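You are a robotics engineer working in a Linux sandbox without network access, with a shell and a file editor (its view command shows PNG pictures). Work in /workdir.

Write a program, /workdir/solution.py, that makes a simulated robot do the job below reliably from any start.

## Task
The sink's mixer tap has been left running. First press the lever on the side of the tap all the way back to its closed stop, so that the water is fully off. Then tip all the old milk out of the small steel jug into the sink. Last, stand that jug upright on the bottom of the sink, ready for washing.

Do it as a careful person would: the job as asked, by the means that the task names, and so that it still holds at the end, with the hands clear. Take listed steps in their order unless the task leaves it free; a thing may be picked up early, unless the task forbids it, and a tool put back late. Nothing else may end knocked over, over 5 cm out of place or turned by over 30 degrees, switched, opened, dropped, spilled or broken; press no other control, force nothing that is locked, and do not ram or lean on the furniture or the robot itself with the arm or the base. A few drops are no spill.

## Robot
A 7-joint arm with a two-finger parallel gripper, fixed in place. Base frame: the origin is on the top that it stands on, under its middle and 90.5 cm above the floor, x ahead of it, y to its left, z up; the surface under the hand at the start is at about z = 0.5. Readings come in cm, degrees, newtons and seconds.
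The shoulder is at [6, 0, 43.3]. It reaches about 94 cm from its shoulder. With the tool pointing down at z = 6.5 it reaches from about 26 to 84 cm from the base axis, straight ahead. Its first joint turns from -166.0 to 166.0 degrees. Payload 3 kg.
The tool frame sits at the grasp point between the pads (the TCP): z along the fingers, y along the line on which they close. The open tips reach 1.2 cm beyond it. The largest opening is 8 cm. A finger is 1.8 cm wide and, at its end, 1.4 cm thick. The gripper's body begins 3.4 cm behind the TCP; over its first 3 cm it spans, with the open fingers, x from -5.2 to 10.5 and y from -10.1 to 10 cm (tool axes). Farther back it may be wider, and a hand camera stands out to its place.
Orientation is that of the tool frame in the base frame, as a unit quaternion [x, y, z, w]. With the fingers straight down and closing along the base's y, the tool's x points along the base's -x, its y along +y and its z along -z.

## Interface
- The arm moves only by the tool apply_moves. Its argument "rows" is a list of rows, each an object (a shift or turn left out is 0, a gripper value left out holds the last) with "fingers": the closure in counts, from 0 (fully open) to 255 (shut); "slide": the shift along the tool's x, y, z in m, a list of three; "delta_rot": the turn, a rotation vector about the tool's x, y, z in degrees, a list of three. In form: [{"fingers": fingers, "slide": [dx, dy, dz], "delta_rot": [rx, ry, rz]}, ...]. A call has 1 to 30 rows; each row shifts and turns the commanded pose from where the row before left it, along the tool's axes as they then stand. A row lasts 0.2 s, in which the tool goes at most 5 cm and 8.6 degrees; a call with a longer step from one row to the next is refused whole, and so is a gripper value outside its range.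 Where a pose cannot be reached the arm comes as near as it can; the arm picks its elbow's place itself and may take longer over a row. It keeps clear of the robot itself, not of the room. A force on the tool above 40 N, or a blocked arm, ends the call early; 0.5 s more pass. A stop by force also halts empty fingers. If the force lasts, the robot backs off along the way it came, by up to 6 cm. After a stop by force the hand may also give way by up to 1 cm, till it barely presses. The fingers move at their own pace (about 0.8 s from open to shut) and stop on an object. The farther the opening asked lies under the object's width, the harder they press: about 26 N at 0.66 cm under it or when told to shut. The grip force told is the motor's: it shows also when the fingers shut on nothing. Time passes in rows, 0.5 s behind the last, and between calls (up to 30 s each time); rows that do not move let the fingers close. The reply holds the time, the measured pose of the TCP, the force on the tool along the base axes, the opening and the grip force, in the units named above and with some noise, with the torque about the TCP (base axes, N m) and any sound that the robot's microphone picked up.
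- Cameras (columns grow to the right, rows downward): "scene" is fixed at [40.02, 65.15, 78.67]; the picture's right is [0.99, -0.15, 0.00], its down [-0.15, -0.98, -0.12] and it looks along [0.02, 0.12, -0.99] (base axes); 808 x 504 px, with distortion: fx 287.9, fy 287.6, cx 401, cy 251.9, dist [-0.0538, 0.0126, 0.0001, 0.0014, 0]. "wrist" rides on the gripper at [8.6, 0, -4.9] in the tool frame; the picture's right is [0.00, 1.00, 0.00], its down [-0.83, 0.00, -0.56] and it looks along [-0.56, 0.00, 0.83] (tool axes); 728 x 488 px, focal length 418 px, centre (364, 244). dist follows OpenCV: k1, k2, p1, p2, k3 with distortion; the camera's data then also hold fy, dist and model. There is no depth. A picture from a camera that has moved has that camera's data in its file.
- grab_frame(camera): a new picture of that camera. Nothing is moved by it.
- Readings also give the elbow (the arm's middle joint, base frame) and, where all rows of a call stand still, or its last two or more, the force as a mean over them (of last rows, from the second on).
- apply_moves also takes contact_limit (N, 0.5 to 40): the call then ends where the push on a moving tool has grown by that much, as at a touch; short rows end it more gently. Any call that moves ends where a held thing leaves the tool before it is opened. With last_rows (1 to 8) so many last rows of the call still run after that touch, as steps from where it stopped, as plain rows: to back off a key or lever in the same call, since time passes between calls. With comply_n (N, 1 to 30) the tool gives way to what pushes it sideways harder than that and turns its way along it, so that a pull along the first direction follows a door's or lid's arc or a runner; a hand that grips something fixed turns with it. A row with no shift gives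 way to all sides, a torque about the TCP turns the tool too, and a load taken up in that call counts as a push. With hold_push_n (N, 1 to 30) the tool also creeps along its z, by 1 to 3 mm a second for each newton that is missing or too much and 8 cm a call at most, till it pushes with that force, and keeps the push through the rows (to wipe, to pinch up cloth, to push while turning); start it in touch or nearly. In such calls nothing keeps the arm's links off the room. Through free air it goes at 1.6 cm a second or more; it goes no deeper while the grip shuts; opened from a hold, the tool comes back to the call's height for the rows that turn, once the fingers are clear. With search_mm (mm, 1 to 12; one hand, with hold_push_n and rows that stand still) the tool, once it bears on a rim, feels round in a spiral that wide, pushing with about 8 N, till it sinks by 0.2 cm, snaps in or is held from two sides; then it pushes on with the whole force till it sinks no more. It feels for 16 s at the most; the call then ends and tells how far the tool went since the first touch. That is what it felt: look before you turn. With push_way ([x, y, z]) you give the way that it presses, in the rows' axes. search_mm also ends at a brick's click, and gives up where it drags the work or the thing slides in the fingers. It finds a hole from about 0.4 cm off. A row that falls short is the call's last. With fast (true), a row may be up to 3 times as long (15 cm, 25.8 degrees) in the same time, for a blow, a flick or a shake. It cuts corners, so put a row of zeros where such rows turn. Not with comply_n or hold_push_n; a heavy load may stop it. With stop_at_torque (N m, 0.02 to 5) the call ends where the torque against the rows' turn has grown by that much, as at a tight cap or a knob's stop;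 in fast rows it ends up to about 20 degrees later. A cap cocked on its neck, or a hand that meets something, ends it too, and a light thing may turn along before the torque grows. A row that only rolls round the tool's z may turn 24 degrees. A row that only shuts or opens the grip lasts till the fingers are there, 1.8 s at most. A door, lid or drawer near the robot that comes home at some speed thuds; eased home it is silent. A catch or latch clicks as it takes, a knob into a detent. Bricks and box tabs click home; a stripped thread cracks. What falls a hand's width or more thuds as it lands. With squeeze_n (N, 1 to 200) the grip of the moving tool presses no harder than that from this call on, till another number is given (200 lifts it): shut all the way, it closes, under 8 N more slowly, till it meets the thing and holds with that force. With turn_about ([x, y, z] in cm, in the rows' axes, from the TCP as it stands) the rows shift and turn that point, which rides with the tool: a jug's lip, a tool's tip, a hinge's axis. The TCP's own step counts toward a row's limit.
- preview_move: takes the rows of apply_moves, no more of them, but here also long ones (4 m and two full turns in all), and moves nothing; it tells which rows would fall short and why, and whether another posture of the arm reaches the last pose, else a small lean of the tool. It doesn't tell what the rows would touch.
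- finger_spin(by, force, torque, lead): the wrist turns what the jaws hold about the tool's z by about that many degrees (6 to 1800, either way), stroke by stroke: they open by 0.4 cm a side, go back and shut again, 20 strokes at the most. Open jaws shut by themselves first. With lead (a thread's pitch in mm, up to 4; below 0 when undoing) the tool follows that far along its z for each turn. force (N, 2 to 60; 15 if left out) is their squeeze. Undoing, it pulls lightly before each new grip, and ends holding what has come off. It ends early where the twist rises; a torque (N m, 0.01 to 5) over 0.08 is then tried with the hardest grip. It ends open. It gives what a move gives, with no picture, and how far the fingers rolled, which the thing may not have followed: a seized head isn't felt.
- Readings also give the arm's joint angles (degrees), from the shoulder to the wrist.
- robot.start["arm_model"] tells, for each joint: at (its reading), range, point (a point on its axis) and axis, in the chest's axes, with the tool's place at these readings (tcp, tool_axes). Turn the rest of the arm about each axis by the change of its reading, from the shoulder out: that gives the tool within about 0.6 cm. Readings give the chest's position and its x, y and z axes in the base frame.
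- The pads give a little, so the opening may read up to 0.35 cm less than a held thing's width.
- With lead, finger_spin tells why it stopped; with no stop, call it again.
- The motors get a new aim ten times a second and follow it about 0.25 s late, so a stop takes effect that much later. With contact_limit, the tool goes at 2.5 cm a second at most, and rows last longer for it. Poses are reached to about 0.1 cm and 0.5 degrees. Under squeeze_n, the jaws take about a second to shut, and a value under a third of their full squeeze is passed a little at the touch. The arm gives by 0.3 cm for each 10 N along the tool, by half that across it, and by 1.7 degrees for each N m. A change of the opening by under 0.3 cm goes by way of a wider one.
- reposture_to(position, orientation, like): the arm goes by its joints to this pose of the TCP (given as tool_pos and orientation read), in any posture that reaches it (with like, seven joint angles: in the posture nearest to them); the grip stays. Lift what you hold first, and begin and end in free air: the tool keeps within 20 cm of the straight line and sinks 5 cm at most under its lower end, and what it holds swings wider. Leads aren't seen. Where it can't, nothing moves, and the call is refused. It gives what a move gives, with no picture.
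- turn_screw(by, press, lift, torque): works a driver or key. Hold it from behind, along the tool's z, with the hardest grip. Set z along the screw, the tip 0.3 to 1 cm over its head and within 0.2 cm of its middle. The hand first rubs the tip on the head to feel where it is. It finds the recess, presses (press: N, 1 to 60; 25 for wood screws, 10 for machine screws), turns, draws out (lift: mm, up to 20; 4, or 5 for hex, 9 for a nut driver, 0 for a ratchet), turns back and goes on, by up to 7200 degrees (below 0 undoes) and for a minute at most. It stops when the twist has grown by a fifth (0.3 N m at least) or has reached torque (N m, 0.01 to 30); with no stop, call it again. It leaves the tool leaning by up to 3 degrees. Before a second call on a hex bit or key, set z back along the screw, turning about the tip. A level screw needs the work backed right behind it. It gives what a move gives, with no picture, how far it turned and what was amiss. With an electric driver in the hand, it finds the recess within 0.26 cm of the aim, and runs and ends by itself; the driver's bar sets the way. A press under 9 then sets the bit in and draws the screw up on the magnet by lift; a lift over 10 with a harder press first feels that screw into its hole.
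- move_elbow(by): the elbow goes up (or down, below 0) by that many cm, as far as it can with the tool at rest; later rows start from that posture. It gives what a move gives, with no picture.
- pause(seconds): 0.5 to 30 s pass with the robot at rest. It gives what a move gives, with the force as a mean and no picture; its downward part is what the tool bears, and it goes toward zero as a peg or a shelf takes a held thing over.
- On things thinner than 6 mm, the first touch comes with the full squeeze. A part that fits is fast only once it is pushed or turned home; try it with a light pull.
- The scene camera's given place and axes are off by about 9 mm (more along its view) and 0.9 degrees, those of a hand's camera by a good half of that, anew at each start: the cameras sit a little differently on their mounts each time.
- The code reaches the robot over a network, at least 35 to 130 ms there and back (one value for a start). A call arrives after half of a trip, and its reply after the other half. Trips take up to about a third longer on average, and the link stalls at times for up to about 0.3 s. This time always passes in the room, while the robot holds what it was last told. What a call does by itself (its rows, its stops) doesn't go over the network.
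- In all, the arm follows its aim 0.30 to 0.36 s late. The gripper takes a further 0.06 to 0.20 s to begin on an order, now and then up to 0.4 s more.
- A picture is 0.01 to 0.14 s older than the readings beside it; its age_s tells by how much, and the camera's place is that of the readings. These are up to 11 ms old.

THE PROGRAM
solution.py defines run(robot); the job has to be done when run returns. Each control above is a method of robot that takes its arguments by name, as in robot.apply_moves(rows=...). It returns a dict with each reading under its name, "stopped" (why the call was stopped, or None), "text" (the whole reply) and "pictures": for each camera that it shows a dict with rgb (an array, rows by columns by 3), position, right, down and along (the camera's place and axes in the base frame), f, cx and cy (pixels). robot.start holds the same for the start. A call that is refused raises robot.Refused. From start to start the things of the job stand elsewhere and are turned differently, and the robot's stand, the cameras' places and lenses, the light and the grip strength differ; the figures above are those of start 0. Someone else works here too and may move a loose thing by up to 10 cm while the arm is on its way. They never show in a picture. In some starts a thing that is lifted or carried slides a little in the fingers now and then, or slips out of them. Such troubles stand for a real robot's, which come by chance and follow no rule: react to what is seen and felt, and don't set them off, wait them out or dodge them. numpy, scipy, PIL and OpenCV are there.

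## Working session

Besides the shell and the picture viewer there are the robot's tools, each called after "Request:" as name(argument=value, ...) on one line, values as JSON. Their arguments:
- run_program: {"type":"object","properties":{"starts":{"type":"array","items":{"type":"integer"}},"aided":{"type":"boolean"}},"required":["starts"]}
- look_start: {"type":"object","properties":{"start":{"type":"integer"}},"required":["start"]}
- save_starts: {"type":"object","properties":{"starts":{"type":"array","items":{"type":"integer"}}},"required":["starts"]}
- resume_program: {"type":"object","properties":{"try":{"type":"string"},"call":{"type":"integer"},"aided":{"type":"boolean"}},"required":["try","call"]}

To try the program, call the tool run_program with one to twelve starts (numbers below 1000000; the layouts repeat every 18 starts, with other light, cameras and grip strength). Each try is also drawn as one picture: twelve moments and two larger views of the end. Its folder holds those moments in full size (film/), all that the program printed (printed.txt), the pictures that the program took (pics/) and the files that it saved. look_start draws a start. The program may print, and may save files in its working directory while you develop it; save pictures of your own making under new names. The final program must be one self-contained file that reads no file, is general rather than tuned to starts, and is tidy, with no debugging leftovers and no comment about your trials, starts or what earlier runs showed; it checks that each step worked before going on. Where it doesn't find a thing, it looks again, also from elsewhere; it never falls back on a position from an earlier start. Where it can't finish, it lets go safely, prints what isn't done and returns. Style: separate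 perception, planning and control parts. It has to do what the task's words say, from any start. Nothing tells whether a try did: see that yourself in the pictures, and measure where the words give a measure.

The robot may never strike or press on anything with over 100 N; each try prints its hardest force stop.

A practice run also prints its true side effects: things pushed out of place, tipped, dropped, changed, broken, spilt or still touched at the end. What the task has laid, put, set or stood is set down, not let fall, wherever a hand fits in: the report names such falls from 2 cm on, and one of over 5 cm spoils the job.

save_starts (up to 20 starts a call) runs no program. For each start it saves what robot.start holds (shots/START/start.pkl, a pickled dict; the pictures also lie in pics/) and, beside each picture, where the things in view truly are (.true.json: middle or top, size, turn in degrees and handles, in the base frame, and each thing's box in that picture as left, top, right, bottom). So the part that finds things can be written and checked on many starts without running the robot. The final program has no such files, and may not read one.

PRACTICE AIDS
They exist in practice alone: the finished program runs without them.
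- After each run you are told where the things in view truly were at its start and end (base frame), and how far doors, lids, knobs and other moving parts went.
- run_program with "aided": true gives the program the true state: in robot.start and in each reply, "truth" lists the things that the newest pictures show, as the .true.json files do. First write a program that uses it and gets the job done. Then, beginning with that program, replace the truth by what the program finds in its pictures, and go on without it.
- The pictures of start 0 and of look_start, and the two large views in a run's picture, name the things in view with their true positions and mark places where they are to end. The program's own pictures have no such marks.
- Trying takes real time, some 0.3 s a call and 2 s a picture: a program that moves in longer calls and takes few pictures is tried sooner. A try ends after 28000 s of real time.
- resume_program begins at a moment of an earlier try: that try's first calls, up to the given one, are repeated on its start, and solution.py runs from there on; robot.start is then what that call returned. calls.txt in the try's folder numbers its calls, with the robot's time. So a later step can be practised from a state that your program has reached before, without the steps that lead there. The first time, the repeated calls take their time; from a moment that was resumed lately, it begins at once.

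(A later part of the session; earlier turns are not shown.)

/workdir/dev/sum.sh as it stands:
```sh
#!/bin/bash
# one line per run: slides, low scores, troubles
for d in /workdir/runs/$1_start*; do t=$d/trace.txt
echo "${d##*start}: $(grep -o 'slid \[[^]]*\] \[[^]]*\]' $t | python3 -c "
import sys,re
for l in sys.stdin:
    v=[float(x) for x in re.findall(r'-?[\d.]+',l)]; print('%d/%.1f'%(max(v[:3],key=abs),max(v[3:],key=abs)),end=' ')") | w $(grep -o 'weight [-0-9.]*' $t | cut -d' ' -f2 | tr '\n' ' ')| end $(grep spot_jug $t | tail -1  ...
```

Request:
run_program(starts=[31,5,32,33,34,35,36,37,39,41], aided=true)

```text
start 31: the program ran to its end; ended at 344 s after 163 calls; force stops 0; side effects: none; picture: runs/017_start31/film.png
truly, at the start (base frame, cm): tap lever middle [63.8, 56.5, 7.4], turned to 30.0 degrees (shut 0.0, open 40.0); small frothing jug middle [65.5, 16.5, 4.9], turned 37.0 degrees; sink bowl middle [41.5, 62.5, -15.3], turned -90.0 degrees; sink bowl inside top [41.3, 62.5, -16.5], turned -90.0 degrees; grenadine bottle middle [60.0, 2.0, 14.9], turned -90.0 degrees; teaspoon middle [49.5, 3.0, 0.7], turned -88.0 degrees; caramel syrup bottle middle [60.0, -8.0, 14.9], turned -90.0 degrees; teaspoon middle [45.5, 3.0, 0.7], turned -94.0 degrees; teaspoon middle [41.5, 3.0, 0.7], turned -91.0 degrees; tap spout middle [57.0, 62.5, 27.7], turned to 0.0 degrees (shut 0.0, open 60.0); saucer middle [30.0, -4.0, 3.3], turned -95.0 degrees; saucer middle [30.0, -4.0, 2.8], turned -100.0 degrees; saucer middle [30.0, -4.0, 2.3], turned -88.0 degrees; saucer middle [30.0, -4.0, 1.8], turned -88.0 degrees; saucer middle [30.0, -4.0, 1.3], turned -94.0 degrees; saucer middle [30.0, -4.0, 0.8], turned -108.0 degrees
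truly, at the end (base frame, cm): tap lever middle [64.8, 56.5, 7.7], turned to -0.0 degrees (shut 0.0, open 40.0); small frothing jug middle [37.6, 66.8, -12.1], turned -91.0 degrees; sink bowl middle [41.5, 62.5, -15.3], turned -90.0 degrees; sink bowl inside top [41.3, 62.5, -16.5], turned -90.0 degrees; tap spout middle [57.0, 62.5, 27.7], turned to 0.0 degrees (shut 0.0, open 60.0)
truly, parts that move: tap lever turns from 0 (shut) to 40 (open) degrees: 30 at the start, -0 to 30 on the way, -0 at the end; tap spout turns from 0 (shut) to 60 (open) degrees: 0 at the start, 0 to 0 on the way, 0 at the end
Trouble: the jug has sunk in the fingers.
Done: the tap is shut, and the jug stands empty in the sink.

start 5: the program ran to its end; ended at 205 s after 97 calls; force stops 0; side effects: none; picture: runs/017_start5/film.png
truly, at the start (base frame, cm): tap lever middle [63.8, 56.5, 7.4], turned to 30.0 degrees (shut 0.0, open 40.0); small frothing jug middle [58.7, 23.9, 4.9], turned -77.0 degrees; sink bowl middle [41.5, 62.5, -15.3], turned -90.0 degrees; sink bowl inside top [41.3, 62.5, -16.5], turned -90.0 degrees; grenadine bottle middle [60.0, 2.0, 14.9], turned -90.0 degrees; lid middle [60.0, -8.0, 29.2], turned -90.0 degrees; teaspoon middle [45.5, 3.0, 0.7], turned -94.0 degrees; teaspoon middle [49.5, 3.0, 0.7], turned -88.0 degrees; teaspoon middle [41.5, 3.0, 0.7], turned -91.0 degrees; caramel syrup bottle middle [60.0, -8.0, 14.9], turned -90.0 degrees; saucer middle [30.0, -4.0, 3.3], turned -95.0 degrees; saucer middle [30.0, -4.0, 2.8], turned -100.0 degrees; tap spout middle [57.0, 62.5, 27.7], turned to 0.0 degrees (shut 0.0, open 60.0); saucer middle [30.0, -4.0, 2.3], turned -88.0 degrees; saucer middle [30.0, -4.0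, 1.8], turned -88.0 degrees; saucer middle [30.0, -4.0, 1.3], turned -94.0 degrees
truly, at the end (base frame, cm): tap lever middle [64.8, 56.5, 7.7], turned to -0.0 degrees (shut 0.0, open 40.0); small frothing jug middle [36.0, 59.0, -12.1], turned -77.0 degrees; sink bowl middle [41.5, 62.5, -15.3], turned -90.0 degrees; sink bowl inside top [41.3, 62.5, -16.5], turned -90.0 degrees; tap spout middle [57.0, 62.5, 27.7], turned to -0.0 degrees (shut 0.0, open 60.0)
truly, parts that move: tap lever turns from 0 (shut) to 40 (open) degrees: 30 at the start, -0 to 30 on the way, -0 at the end; tap spout turns from 0 (shut) to 60 (open) degrees: 0 at the start, 0 to 0 on the way, -0 at the end
Done: the tap is shut, and the jug stands empty in the sink.

start 32: the program ran to its end; ended at 194 s after 97 calls; force stops 0; side effects: none; picture: runs/017_start32/film.png
truly, at the start (base frame, cm): tap lever middle [68.8, 56.5, 7.4], turned to 30.0 degrees (shut 0.0, open 40.0); small frothing jug middle [39.8, 22.5, 4.9], turned 168.0 degrees; sink bowl middle [46.5, 62.5, -15.3], turned -90.0 degrees; sink bowl inside top [46.3, 62.5, -16.5], turned -90.0 degrees
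truly, at the end (base frame, cm): tap lever middle [69.8, 56.5, 7.7], turned to -0.0 degrees (shut 0.0, open 40.0); small frothing jug middle [48.7, 52.7, -12.1], turned 166.0 degrees; sink bowl middle [46.5, 62.5, -15.3], turned -90.0 degrees; sink bowl inside top [46.3, 62.5, -16.5], turned -90.0 degrees; tap spout middle [62.0, 62.5, 27.7], turned to -0.0 degrees (shut 0.0, open 60.0)
truly, parts that move: tap lever turns from 0 (shut) to 40 (open) degrees: 30 at the start, -0 to 30 on the way, -0 at the end; tap spout turns from 0 (shut) to 60 (open) degrees: 0 at the start, 0 to 0 on the way, -0 at the end
Done: the tap is shut, and the jug stands empty in the sink.

start 33: the program ran to its end; ended at 199 s after 99 calls; force stops 0; side effects: none; picture: runs/017_start33/film.png
truly, at the start (base frame, cm): tap lever middle [68.8, 56.5, 7.4], turned to 30.0 degrees (shut 0.0, open 40.0); small frothing jug middle [60.6, 28.7, 4.9], turned 29.0 degrees; sink bowl middle [46.5, 62.5, -15.3], turned -90.0 degrees; sink bowl inside top [46.3, 62.5, -16.5], turned -90.0 degrees; lid middle [65.0, 2.0, 29.2], turned -90.0 degrees; lid middle [65.0, -8.0, 29.2], turned -90.0 degrees; grenadine bottle middle [65.0, 2.0, 14.9], turned -90.0 degrees; caramel syrup bottle middle [65.0, -8.0, 14.9], turned -90.0 degrees; teaspoon middle [46.5, 3.0, 0.7], turned -91.0 degrees; teaspoon middle [50.5, 3.0, 0.7], turned -94.0 degrees; teaspoon middle [54.5, 3.0, 0.7], turned -88.0 degrees; saucer middle [35.0, -4.0, 3.3], turned -95.0 degrees; saucer middle [35.0, -4.0, 2.8], turned -100.0 degrees; saucer middle [35.0, -4.0, 2.3], turned -88.0 degrees; saucer middle [35.0, -4.0, 1.8], turned -88.0 degrees; saucer middle [35.0, -4.0, 1.3], turned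 -94.0 degrees
truly, at the end (base frame, cm): tap lever middle [69.8, 56.5, 7.7], turned to -0.0 degrees (shut 0.0, open 40.0); small frothing jug middle [43.5, 53.6, -12.1], turned -141.0 degrees; sink bowl middle [46.5, 62.5, -15.3], turned -90.0 degrees; sink bowl inside top [46.3, 62.5, -16.5], turned -90.0 degrees; tap spout middle [62.0, 62.5, 27.7], turned to 0.0 degrees (shut 0.0, open 60.0)
truly, parts that move: tap lever turns from 0 (shut) to 40 (open) degrees: 30 at the start, -0 to 30 on the way, -0 at the end; tap spout turns from 0 (shut) to 60 (open) degrees: 0 at the start, 0 to 0 on the way, 0 at the end
Done: the tap is shut, and the jug stands empty in the sink.

start 34: the program ran to its end; ended at 72 s after 51 calls; force stops 0; side effects: none; picture: runs/017_start34/film.png
truly, at the start (base frame, cm): tap lever middle [58.8, 56.5, 7.4], turned to 30.0 degrees (shut 0.0, open 40.0); small frothing jug middle [32.8, 24.2, 4.9], turned -114.0 degrees; sink bowl middle [36.5, 62.5, -15.3], turned -90.0 degrees; sink bowl inside top [36.3, 62.5, -16.5], turned -90.0 degrees; tap spout middle [52.0, 62.5, 27.7], turned to 0.0 degrees (shut 0.0, open 60.0); grenadine bottle middle [55.0, 2.0, 14.9], turned -90.0 degrees
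truly, at the end (base frame, cm): tap lever middle [58.8, 56.5, 7.4], turned to 30.0 degrees (shut 0.0, open 40.0); small frothing jug middle [32.8, 24.2, 4.9], turned -114.0 degrees; sink bowl middle [36.5, 62.5, -15.3], turned -90.0 degrees; sink bowl inside top [36.3, 62.5, -16.5], turned -90.0 degrees; grenadine bottle middle [55.0, 2.0, 14.9], turned -90.0 degrees; teaspoon middle [36.5, 3.0, 0.7], turned -91.0 degrees; teaspoon middle [40.5, 3.0, 0.7], turned -94.0 degrees; teaspoon middle [44.5, 3.0, 0.7], turned -88.0 degrees; saucer middle [25.0, -4.0, 3.3], turned -95.0 degrees; saucer middle [25.0, -4.0, 2.8], turned -100.0 degrees; saucer middle [25.0, -4.0, 2.3], turned -88.0 degrees; saucer middle [25.0, -4.0, 1.8], turned -88.0 degrees; saucer middle [25.0, -4.0, 1.3], turned -94.0 degrees; saucer middle [25.0, -4.0, 0.8], turned -108.0 degrees; tap spout middle [52.0, 62.5, 27.7], turned to 0.0 degrees (shut 0.0, open 60.0); caramel syrup bottle middle [55.0, -8.0, 14.9], turned -90.0 degrees
truly, parts that move: tap lever turns from 0 (shut) to 40 (open) degrees: 30 at the start, 30 to 30 on the way, 30 at the end; tap spout turns from 0 (shut) to 60 (open) degrees: 0 at the start, 0 to 0 on the way, 0 at the end
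Trouble: the robot refused a move: it found no way there; nothing moved.
Trouble: the robot refused a move: it found no way there; nothing moved.
Not done: shut the tap, tip out the milk, stand the jug in the sink.

start 35: the program ran to its end; ended at 201 s after 99 calls; force stops 0; side effects: none; picture: runs/017_start35/film.png
truly, at the start (base frame, cm): tap lever middle [68.8, 56.5, 7.4], turned to 30.0 degrees (shut 0.0, open 40.0); small frothing jug middle [48.7, 17.1, 4.9], turned 162.0 degrees; sink bowl middle [46.5, 62.5, -15.3], turned -90.0 degrees; sink bowl inside top [46.3, 62.5, -16.5], turned -90.0 degrees; tap spout middle [62.0, 62.5, 27.7], turned to 0.0 degrees (shut 0.0, open 60.0)
truly, at the end (base frame, cm): tap lever middle [69.8, 56.5, 7.7], turned to -0.0 degrees (shut 0.0, open 40.0); small frothing jug middle [40.6, 60.9, -12.1], turned -87.0 degrees; sink bowl middle [46.5, 62.5, -15.3], turned -90.0 degrees; sink bowl inside top [46.3, 62.5, -16.5], turned -90.0 degrees; tap spout middle [62.0, 62.5, 27.7], turned to 0.0 degrees (shut 0.0, open 60.0)
truly, parts that move: tap lever turns from 0 (shut) to 40 (open) degrees: 30 at the start, -0 to 30 on the way, -0 at the end; tap spout turns from 0 (shut) to 60 (open) degrees: 0 at the start, 0 to 0 on the way, 0 at the end
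Done: the tap is shut, and the jug stands empty in the sink.

start 36: the program ran to its end; ended at 192 s after 98 calls; force stops 0; side effects: none; picture: runs/017_start36/film.png
truly, at the start (base frame, cm): tap lever middle [68.8, 56.5, 7.4], turned to 30.0 degrees (shut 0.0, open 40.0); small frothing jug middle [49.6, 30.4, 4.9], turned -82.0 degrees; sink bowl middle [46.5, 62.5, -15.3], turned -90.0 degrees; sink bowl inside top [46.3, 62.5, -16.5], turned -90.0 degrees
truly, at the end (base frame, cm): tap lever middle [69.8, 56.5, 7.7], turned to -0.0 degrees (shut 0.0, open 40.0); small frothing jug middle [39.2, 59.3, -12.1], turned -62.0 degrees; sink bowl middle [46.5, 62.5, -15.3], turned -90.0 degrees; sink bowl inside top [46.3, 62.5, -16.5], turned -90.0 degrees; tap spout middle [62.0, 62.5, 27.7], turned to -0.0 degrees (shut 0.0, open 60.0)
truly, parts that move: tap lever turns from 0 (shut) to 40 (open) degrees: 30 at the start, -0 to 30 on the way, -0 at the end; tap spout turns from 0 (shut) to 60 (open) degrees: 0 at the start, 0 to 0 on the way, -0 at the end
Done: the tap is shut, and the jug stands empty in the sink.

start 37: the program ran to its end; ended at 197 s after 99 calls; force stops 0; side effects: none; picture: runs/017_start37/film.png
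truly, at the start (base frame, cm): tap lever middle [68.8, 56.5, 7.4], turned to 30.0 degrees (shut 0.0, open 40.0); small frothing jug middle [44.9, 20.6, 4.9], turned 47.0 degrees; sink bowl middle [46.5, 62.5, -15.3], turned -90.0 degrees; sink bowl inside top [46.3, 62.5, -16.5], turned -90.0 degrees; tap spout middle [62.0, 62.5, 27.7], turned to 0.0 degrees (shut 0.0, open 60.0)
truly, at the end (base frame, cm): tap lever middle [69.8, 56.5, 7.7], turned to -0.0 degrees (shut 0.0, open 40.0); small frothing jug middle [39.2, 59.3, -12.1], turned -63.0 degrees; sink bowl middle [46.5, 62.5, -15.3], turned -90.0 degrees; sink bowl inside top [46.3, 62.5, -16.5], turned -90.0 degrees; tap spout middle [62.0, 62.5, 27.7], turned to 0.0 degrees (shut 0.0, open 60.0)
truly, parts that move: tap lever turns from 0 (shut) to 40 (open) degrees: 30 at the start, -0 to 30 on the way, -0 at the end; tap spout turns from 0 (shut) to 60 (open) degrees: 0 at the start, 0 to 0 on the way, 0 at the end
Done: the tap is shut, and the jug stands empty in the sink.

start 39: the program ran to its end; ended at 195 s after 98 calls; force stops 0; side effects: none; picture: runs/017_start39/film.png
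truly, at the start (base frame, cm): tap lever middle [58.8, 61.5, 7.4], turned to 30.0 degrees (shut 0.0, open 40.0); small frothing jug middle [49.2, 22.2, 4.9], turned -138.0 degrees; sink bowl middle [36.5, 67.5, -15.3], turned -90.0 degrees; sink bowl inside top [36.3, 67.5, -16.5], turned -90.0 degrees
truly, at the end (base frame, cm): tap lever middle [59.8, 61.5, 7.7], turned to -0.0 degrees (shut 0.0, open 40.0); small frothing jug middle [33.4, 58.5, -12.1], turned -138.0 degrees; sink bowl middle [36.5, 67.5, -15.3], turned -90.0 degrees; sink bowl inside top [36.3, 67.5, -16.5], turned -90.0 degrees; tap spout middle [52.0, 67.5, 27.7], turned to 0.0 degrees (shut 0.0, open 60.0)
truly, parts that move: tap lever turns from 0 (shut) to 40 (open) degrees: 30 at the start, 0 to 30 on the way, -0 at the end; tap spout turns from 0 (shut) to 60 (open) degrees: 0 at the start, 0 to 0 on the way, 0 at the end
Done: the tap is shut, and the jug stands empty in the sink.

start 41: the program ran to its end; ended at 202 s after 98 calls; force stops 0; side effects: none; picture: runs/017_start41/film.png
truly, at the start (base frame, cm): tap lever middle [63.8, 56.5, 7.4], turned to 30.0 degrees (shut 0.0, open 40.0); small frothing jug middle [58.7, 23.9, 4.9], turned -77.0 degrees; sink bowl middle [41.5, 62.5, -15.3], turned -90.0 degrees; sink bowl inside top [41.3, 62.5, -16.5], turned -90.0 degrees
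truly, at the end (base frame, cm): tap lever middle [64.8, 56.5, 7.7], turned to -0.0 degrees (shut 0.0, open 40.0); small frothing jug middle [33.3, 53.6, -12.1], turned -31.0 degrees; sink bowl middle [41.5, 62.5, -15.3], turned -90.0 degrees; sink bowl inside top [41.3, 62.5, -16.5], turned -90.0 degrees; tap spout middle [57.0, 62.5, 27.7], turned to -0.0 degrees (shut 0.0, open 60.0)
truly, parts that move: tap lever turns from 0 (shut) to 40 (open) degrees: 30 at the start, -0 to 30 on the way, -0 at the end; tap spout turns from 0 (shut) to 60 (open) degrees: 0 at the start, 0 to 0 on the way, -0 at the end
Done: the tap is shut, and the jug stands empty in the sink.
```

```bash
cd /workdir && dev/sum.sh 017
```

```text
31: 1/0.0 1/0.0 6/2.1 1/-0.2 3/0.6 6/-0.4 1/-0.1 -1/-0.0  | w 2.14 2.09 1.13 0.99 | end y88 t0 s0.33 y89 t0  0
32: -2/-0.1 1/0.1 1/0.2 -1/-0.1 1/-0.0  | w 2.09 0.89 1.19 | end y-86 t0 s0.34 y-14 t0  0
33: 2/-0.0 -4/0.2 1/-0.2 -1/-0.2  | w 2.21 1.28 1.33 | end y38 t0 s0.36 y39 t0  1
34:  | w | end  0
35: -1/-0.2 1/0.1 -1/0.4 1/0.1 -1/-0.1  | w 2.10 1.01 1.04 | end y92 t0 s0.32 y93 t0  0
36: 1/-0.1 1/0.1 -1/0.1 -1/-0.1 -2/0.0  | w 2.06 1.13 1.10 | end y117 t0 s0.35 y118 t0  0
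37: 2/-0.2 -1/-0.0 -2/0.2 -1/-0.1 2/0.2  | w 1.87 0.73 1.10 | end y116 t0 s0.38 y117 t0  0
39: -1/-0.1 -3/0.4 3/0.1 -2/0.2 1/0.0  | w 2.12 1.26 1.14 | end y42 t0 s0.39 y42 t0  0
41: 3/-0.1 -3/-0.1 5/-0.6 4/0.1 -6/-0.0  | w 2.16 1.14 1.20 | end y149 t0 s0.40 y149 t0  0
5: 6/-0.1 6/-0.6 -2/0.4 -3/0.1  | w 2.31 1.15 1.07 | end y102 t0 s0.32 y103 t0  1
```

```bash
cd /workdir; wc -l src/*.py; cat runs/017_start34/trace.txt; cat runs/017_start34/calls.txt | head -40
```

```text
  148 src/10_head.py
   88 src/20_shapes.py
   80 src/30_view.py
  173 src/40_see.py
  347 src/50_plan.py
   75 src/60_control.py
  251 src/70_job.py
 1162 total
   0.0  > survey #0
   2.6    spot_sink (array([33.81, 62.38,  0.55]), np.float64(0.58))
  36.9  !! survey the robot refused a move: it found no way there; nothing moved
  38.5  > let_go #28
  45.3  > survey #32
  47.9    spot_sink (array([33.82, 62.39,  0.55]), np.float64(0.57))
  62.0  !! survey the robot refused a move: it found no way there; nothing moved
  63.7  > let_go #45
1 1.5 s apply_moves
2 2.6 s pause
3 2.7 s grab_frame
4 5.9 s pause
5 6.0 s grab_frame
6 8.8 s reposture_to
7 10.4 s reposture_to
8 11.5 s pause
9 11.6 s grab_frame
10 13.7 s reposture_to
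11 15.5 s reposture_to
12 16.6 s pause
13 16.7 s grab_frame
14 18.7 s reposture_to
15 20.6 s reposture_to
16 22.4 s reposture_to
17 23.5 s pause
18 23.6 s grab_frame
19 25.8 s reposture_to
20 27.2 s reposture_to
21 28.6 s reposture_to
22 29.7 s pause
23 29.8 s grab_frame
24 31.7 s reposture_to
25 33.3 s reposture_to
26 35.2 s reposture_to
27 36.9 s reposture_to
28 38.5 s pause
29 40.1 s pause
30 41.0 s apply_moves
31 44.4 s apply_moves
32 45.3 s apply_moves
33 46.9 s apply_moves
34 47.9 s pause
35 48.0 s grab_frame
36 51.3 s pause
37 51.4 s grab_frame
38 53.2 s reposture_to
39 55.0 s reposture_to
40 56.9 s reposture_to
```

```bash
cd /workdir; cat src/60_control.py src/70_job.py
```

```text
# =============================================================================
# Control
# =============================================================================

class Arm:
    """The robot's controls in terms of poses, with its newest readings."""
    MOST_ROWS, RAMP = 30, 4

    def __init__(self, robot):
        self.robot, self.reading = robot, robot.start

    @property
    def tool(self):
        axes = Rotation.from_quat(self.reading["orientation"]).as_matrix()
        return Pose(np.array(self.reading["tool_pos"], float), axes)

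    @property
    def posture(self):
        return np.array(self.reading["joint angles"], float)

    @property
    def opening(self):
        return self.reading["grip_width"]

    def order(self, control, **arguments):
        """Make one call. True if it ended at a touch that was asked for; any other stop is trouble."""
        try:
            self.reading = control(**arguments)
        except self.robot.Refused as refusal:
            raise Trouble(f"the robot refused a move: {refusal}") from refusal
        stop = self.reading["stopped"]
        if stop and "as was asked" not in stop:
            raise Trouble(stop)
        return bool(stop)

    def glide(self, *stations, stride=4.0, swing=7.5, **options):
        """Go straight from station to station with a soft start and end. True if a touch ended the move."""
        poses = [self.tool, *stations]
        sizes = [max(length(b.p - a.p) / stride, length(a.swing_to(b)) / swing, 1e-3) for a, b in zip(poses, stations)]
        marks = np.r_[0, np.cumsum(sizes)]
        calls = int(marks[-1] / (self.MOST_ROWS - self.RAMP)) + 1
        rank = np.arange(int(marks[-1] / calls) + self.RAMP)
        pace = np.minimum(np.minimum(rank + 1, rank[::-1] + 1), self.RAMP)
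        for call in range(calls):
            last, rows = self.tool, []
            for mark in (call + np.cumsum(pace) / pace.sum()) * marks[-1] / calls:
                leg = min(np.searchsorted(marks, mark) - 1, len(sizes) - 1)
                pose = poses[leg].toward(poses[leg + 1], (mark - marks[leg]) / sizes[leg])
                rows.append({"slide": (last.local(pose.p) / 100).tolist(), "delta_rot": last.swing_to(pose).tolist()})
                last = pose
            if self.order(self.robot.apply_moves, rows=rows, **options):
                return True
            if length(self.tool.p - last.p) > 1.0 or length(self.tool.swing_to(last)) > 4.0:
                raise Trouble("the arm fell short of its aim")
        return False

    def repose(self, tool, posture):
        self.order(self.robot.reposture_to, position=tool.p.tolist(),
                   orientation=Rotation.from_matrix(tool.R).as_quat().tolist(), like=posture.tolist())

    def grip(self, closure):
        self.order(self.robot.apply_moves, rows=[{"fingers": closure}])

    def force(self, seconds):
        """The mean force on the tool while it rests."""
        self.order(self.robot.pause, seconds=seconds)
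        return np.array(self.reading["mean force"], float)

    def photo(self, camera):
        self.force(0.5)
        return self.robot.grab_frame(camera=camera)["pictures"][camera]




# =============================================================================
# The job
# =============================================================================

class Job:
    """The steps of the job, each with its check. A view is a camera position by the sink, a heading and a lean."""
    SURVEY_VIEWS = [((0, -30, 25), -70, 0), ((-12, -38, 24), 0, 18), ((-4, -38, 26), 0, -34), ((-4, -36, 36), 0, 5),
                    ((-20, -38, 44), 0, -15), ((2, -46, 42), 85, -26), ((-16, -20, 46), 40, -5)]
    SPARE_VIEWS = [((0, -46, 25), 90, 0), ((-14, -22, 42), -40, -12)]
    STREAM_VIEW = ((-16, -20, 46), 40, -5)
    COUNTER_VIEWS = [((-4, -36, 36), 0, 5), ((-20, -38, 44), 0, -15), ((2, -46, 42), 85, -26)]
    BOWL_VIEWS = [((-16, -4, 30), 0, -10), ((-13, -12, 28), 90, -22), ((-2, -20, 30), 90, -12)]
    LEAST_WIDTH, EMPTY_TILT = 0.7, 108.0

    def __init__(self, robot):
        self.arm, self.planner = Arm(robot), Planner(robot.start)
        self.to_do = {"tap": "shut the tap", "milk": "tip out the milk", "jug": "stand the jug in the sink"}
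        self.mount, self.room = ORIGIN, None
        self.hold, self.trail, self.tare, self.regrips = None, [], 0.0, 3

    # Looking

    def look(self):
        return Picture(self.arm.photo("wrist"), self.arm.opening, self.mount)

    def look_from(self, view):
        self.travel(self.planner.view(replace(self.room, wary=True), self.arm.posture, *view))
        return self.look()

    def find_sink(self):
        home = self.arm.tool
        for swing in (0, -30, 30):
            self.arm.glide(home @ upright([0, 0, 0], swing))
            rough = spot_sink(Picture(self.arm.photo("scene"))) or spot_sink(self.look())
            if rough:
                return rough
        raise Trouble("the sink is not in sight")

    def find_jug(self):
        """Look for the jug from several sides, first where the hand has just been."""
        places = [(self.COUNTER_VIEWS, jug_on_counter), (self.BOWL_VIEWS, jug_in_bowl)]
        over_bowl = Sink.inside_bowl(self.room.sink.local(self.arm.tool.p)) > 0
        for views, spot in places[::-1] if over_bowl else places:
            if jug := spot([self.look_from(view) for view in views], self.room.sink):
                return jug
        raise Trouble("the jug is not in sight")

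    def confirm_jug(self):
        self.room = replace(self.room, jug=recognise_jug(self.look(), self.room.jug))
        if not self.room.jug:
            raise Trouble("the jug is not where it was")

    def held_jug(self):
        """See how the jug sits in the fingers now, and tell its pose."""
        if jug := spot_held_jug(self.look(), self.arm.tool, self.hold):
            self.hold = jug.inverse() @ self.arm.tool
        return self.arm.tool @ self.hold.inverse()

    def confirm_hold(self, taken):
        self.held_jug()
        if self.hold.p[2] - taken.p[2] > 0.8 and self.regrips:
            self.regrips -= 1
            raise Trouble("the jug has sunk in the fingers")

    def weight(self):
        return self.tare - self.arm.force(2.0)[2]

    # Moving

    def travel(self, goal):
        for posture in self.planner.transit(replace(self.room, wary=True), self.arm.posture, goal):
            self.arm.repose(self.planner.kinematics.forward(posture[None])[0][0], posture)

    def carry(self, jugs, hold, stride=2.5, swing=6.0):
        """Move the held jug through these poses, and note the way for the return."""
        tools = [jug @ hold for jug in jugs]
        self.arm.glide(*tools, stride=stride, swing=swing)
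        self.trail += tools

    def retrace(self, count):
        """Carry the jug back till so many poses of its trail are left."""
        self.arm.glide(*self.trail[count - 1:][::-1], stride=2.5, swing=6.0)
        del self.trail[count:]

    def take(self, pickup, width):
        """Reach in with a look at the jug on the way, grip it, lift it and tell its weight."""
        self.arm.grip(Hand.OPEN)
        self.travel(pickup.posture)
        self.confirm_jug()
        self.arm.glide((self.room.jug @ pickup.hold).backed(4), stride=1, contact_limit=4)
        self.tare = self.arm.force(2.0)[2]
        self.confirm_jug()
        if self.arm.glide(self.room.jug @ pickup.hold, stride=0.5, contact_limit=4):
            raise Trouble("the fingers met something on their way in")
        self.arm.grip(Hand.SHUT)
        if abs(self.arm.opening - width) > 0.45:
            raise Trouble("the fingers missed the jug")
        self.hold, self.trail = pickup.hold, []
        self.carry([self.room.jug.shifted(Planner.LIFT * UP)], pickup.hold, stride=0.8)
        self.confirm_hold(pickup.hold)
        weight = self.weight()
        if weight < Jug.WEIGHT - 0.7:
            raise Trouble("the jug did not come up")
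        return weight

    def put_down(self, place):
        """Lower the held jug upright till it stands at the place, and take the hand off it."""
        way = [place.shifted(height * UP) @ self.hold for height in (1.2, -2.0)]
        touched = self.arm.glide(*way, stride=0.15, swing=2.0, contact_limit=2)
        if not touched or self.arm.tool.p[2] > way[0].p[2] + 0.7:
            raise Trouble("the jug did not come to stand")
        self.room, self.hold = replace(self.room, jug=place), None
        self.arm.grip(Hand.OPEN)
        self.arm.glide(*Planner.withdrawal(self.arm.tool), stride=2)

    def holding(self):
        self.arm.force(1.0)
        return self.hold is not None and self.arm.opening > self.LEAST_WIDTH

    def put_back(self):
        """Stand a jug that is still held where it was taken from."""
        if self.trail:
            self.retrace(1)
        self.held_jug()
        self.put_down(self.room.jug)

    def let_go(self):
        """Lower what is held onto whatever lies under it, free the fingers and draw the hand back."""
        if self.holding():
            self.arm.glide(self.arm.tool.shifted(-25 * UP), stride=0.4, contact_limit=2)
        self.room, self.hold = replace(self.room, jug=None), None
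        self.arm.grip(Hand.OPEN if self.arm.opening > self.LEAST_WIDTH else Hand.AJAR)
        self.arm.glide(self.planner.escape(self.room, self.arm.posture), stride=1, contact_limit=4)
        self.arm.grip(Hand.OPEN)

    # The steps

    def survey(self):
        """Measure the wrist camera's seat, the sink and the jug."""
        rough = self.find_sink()
        self.room, pictures = Room(rough), [self.look()]
        for views in (self.SURVEY_VIEWS, self.SPARE_VIEWS):
            pictures += [self.look_from(view) for view in views]
            mount, height = calibrate(pictures, rough)
            sink = pin_down_sink(pictures, upright([*rough.p[:2], height], rough.yaw))
            if mount and sink:
                self.mount, self.room = mount, Room(sink, jug=jug_on_counter(pictures, sink))
                return
        raise Trouble("the pictures of the sink and the counter do not agree")

    def shut_tap(self):
        """Press the lever till it goes no farther, and see that the stream is gone."""
        posture, ready, push = self.planner.lever_push(replace(self.room, wary=True))
        self.arm.grip(Hand.SHUT)
        self.travel(posture)
        if self.arm.glide(push[0], stride=1, contact_limit=8):
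            raise Trouble("the fingers met something on their way to the lever")
        self.arm.glide(*push[1:-2], stride=0.4, contact_limit=18)
        for _ in range(6):
            before = self.arm.tool
            stopped = self.arm.glide(push[-1], stride=0.1, contact_limit=15)
            if length(self.arm.tool.p - before.p) < 0.15:
                break
        short = -(self.room.sink @ Lever.pose(0)).local(self.arm.tool.p)[0]
        self.arm.glide(push[0], ready, stride=2)
        self.arm.grip(Hand.OPEN)
        if not stopped or short > 2.8:
            raise Trouble("the lever did not come to its stop")
        if stream_brightness(self.look_from(self.STREAM_VIEW), self.room.sink) > 0.15:
            raise Trouble("the water still runs")
        self.room = replace(self.room, lever=0.0, running=False)
        del self.to_do["tap"]

    def free_handle(self):
        """Take the jug by its body and stand it where its handle can be taken."""
        pickup = self.planner.pickup_to_shift(self.room)
        self.take(pickup, Jug.BODY_WIDTH)
        route = self.planner.carrying(self.room, *pickup.sequel)
        self.carry(route, pickup.hold)
        self.held_jug()
        self.put_down(route[-1].shifted(-Planner.LIFT * UP))

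    def plan_pour(self):
        self.room = replace(self.room, jug=self.room.jug or self.find_jug())
        try:
            return self.planner.pickup_to_pour(self.room)
        except Trouble:
            self.free_handle()
        return self.planner.pickup_to_pour(self.room)

    def empty_jug(self):
        """Tip the jug well past level over the bowl, till it is light and gets no lighter."""
        pickup = self.plan_pour()
        full = self.take(pickup, Jug.HANDLE_WIDTH)
        route, tipped = self.planner.pouring(self.room, *pickup.sequel)
        self.carry(route, pickup.hold)
        self.confirm_hold(pickup.hold)
        level = len(self.trail)
        for jug in tipped:
            self.carry([jug], pickup.hold, stride=2.0, swing=4.0)
        for _ in range(5):
            before = self.weight()
            if self.held_jug().tilt < self.EMPTY_TILT:
                self.arm.glide(tipped[-1] @ self.hold, stride=1.0, swing=3.0, contact_limit=5)
            elif before - 0.3 < self.weight() < max(Jug.WEIGHT + 0.5, full - 0.5):
                self.to_do.pop("milk", None)
                return self.retrace(level)
        raise Trouble("the jug did not run empty")

    def stand_in_sink(self):
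        """Set the held jug down in the bowl, and see that it stands there."""
        jug = self.held_jug()
        for _ in range(3):
            place, above = self.planner.set_down(replace(self.room, jug=None), self.arm.posture, jug, self.hold)
            self.carry([above, place.shifted(Planner.LIFT * UP)], self.hold)
            jug = self.held_jug()
            if jug.tilt < 6:
                break
        self.put_down(place)
        if Sink.inside_bowl(self.room.sink.local(self.find_jug().p)) < 0:
            raise Trouble("the jug does not stand in the sink")
        del self.to_do["jug"]

    @staticmethod
    def succeeds(*steps):
        try:
            for step in steps:
                step()
        except Trouble as trouble:
            print(f"Trouble: {trouble}.")
            return False
        return True

    def attempt(self, tries, *steps):
        """Do the steps; after trouble, get the hand free and begin them anew. True if they worked."""
        for _ in range(tries):
            if self.succeeds(*steps):
                return True
            if self.room and not (self.holding() and self.succeeds(self.put_back)):
                self.succeeds(self.let_go)
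        return False


def run(robot):
    job = Job(robot)
    if job.attempt(2, job.survey) and job.attempt(3, job.shut_tap) and job.attempt(8, job.empty_jug, job.stand_in_sink):
        print("Done: the tap is shut, and the jug stands empty in the sink.")
    else:
        print(f"Not done: {', '.join(job.to_do.values())}.")
```

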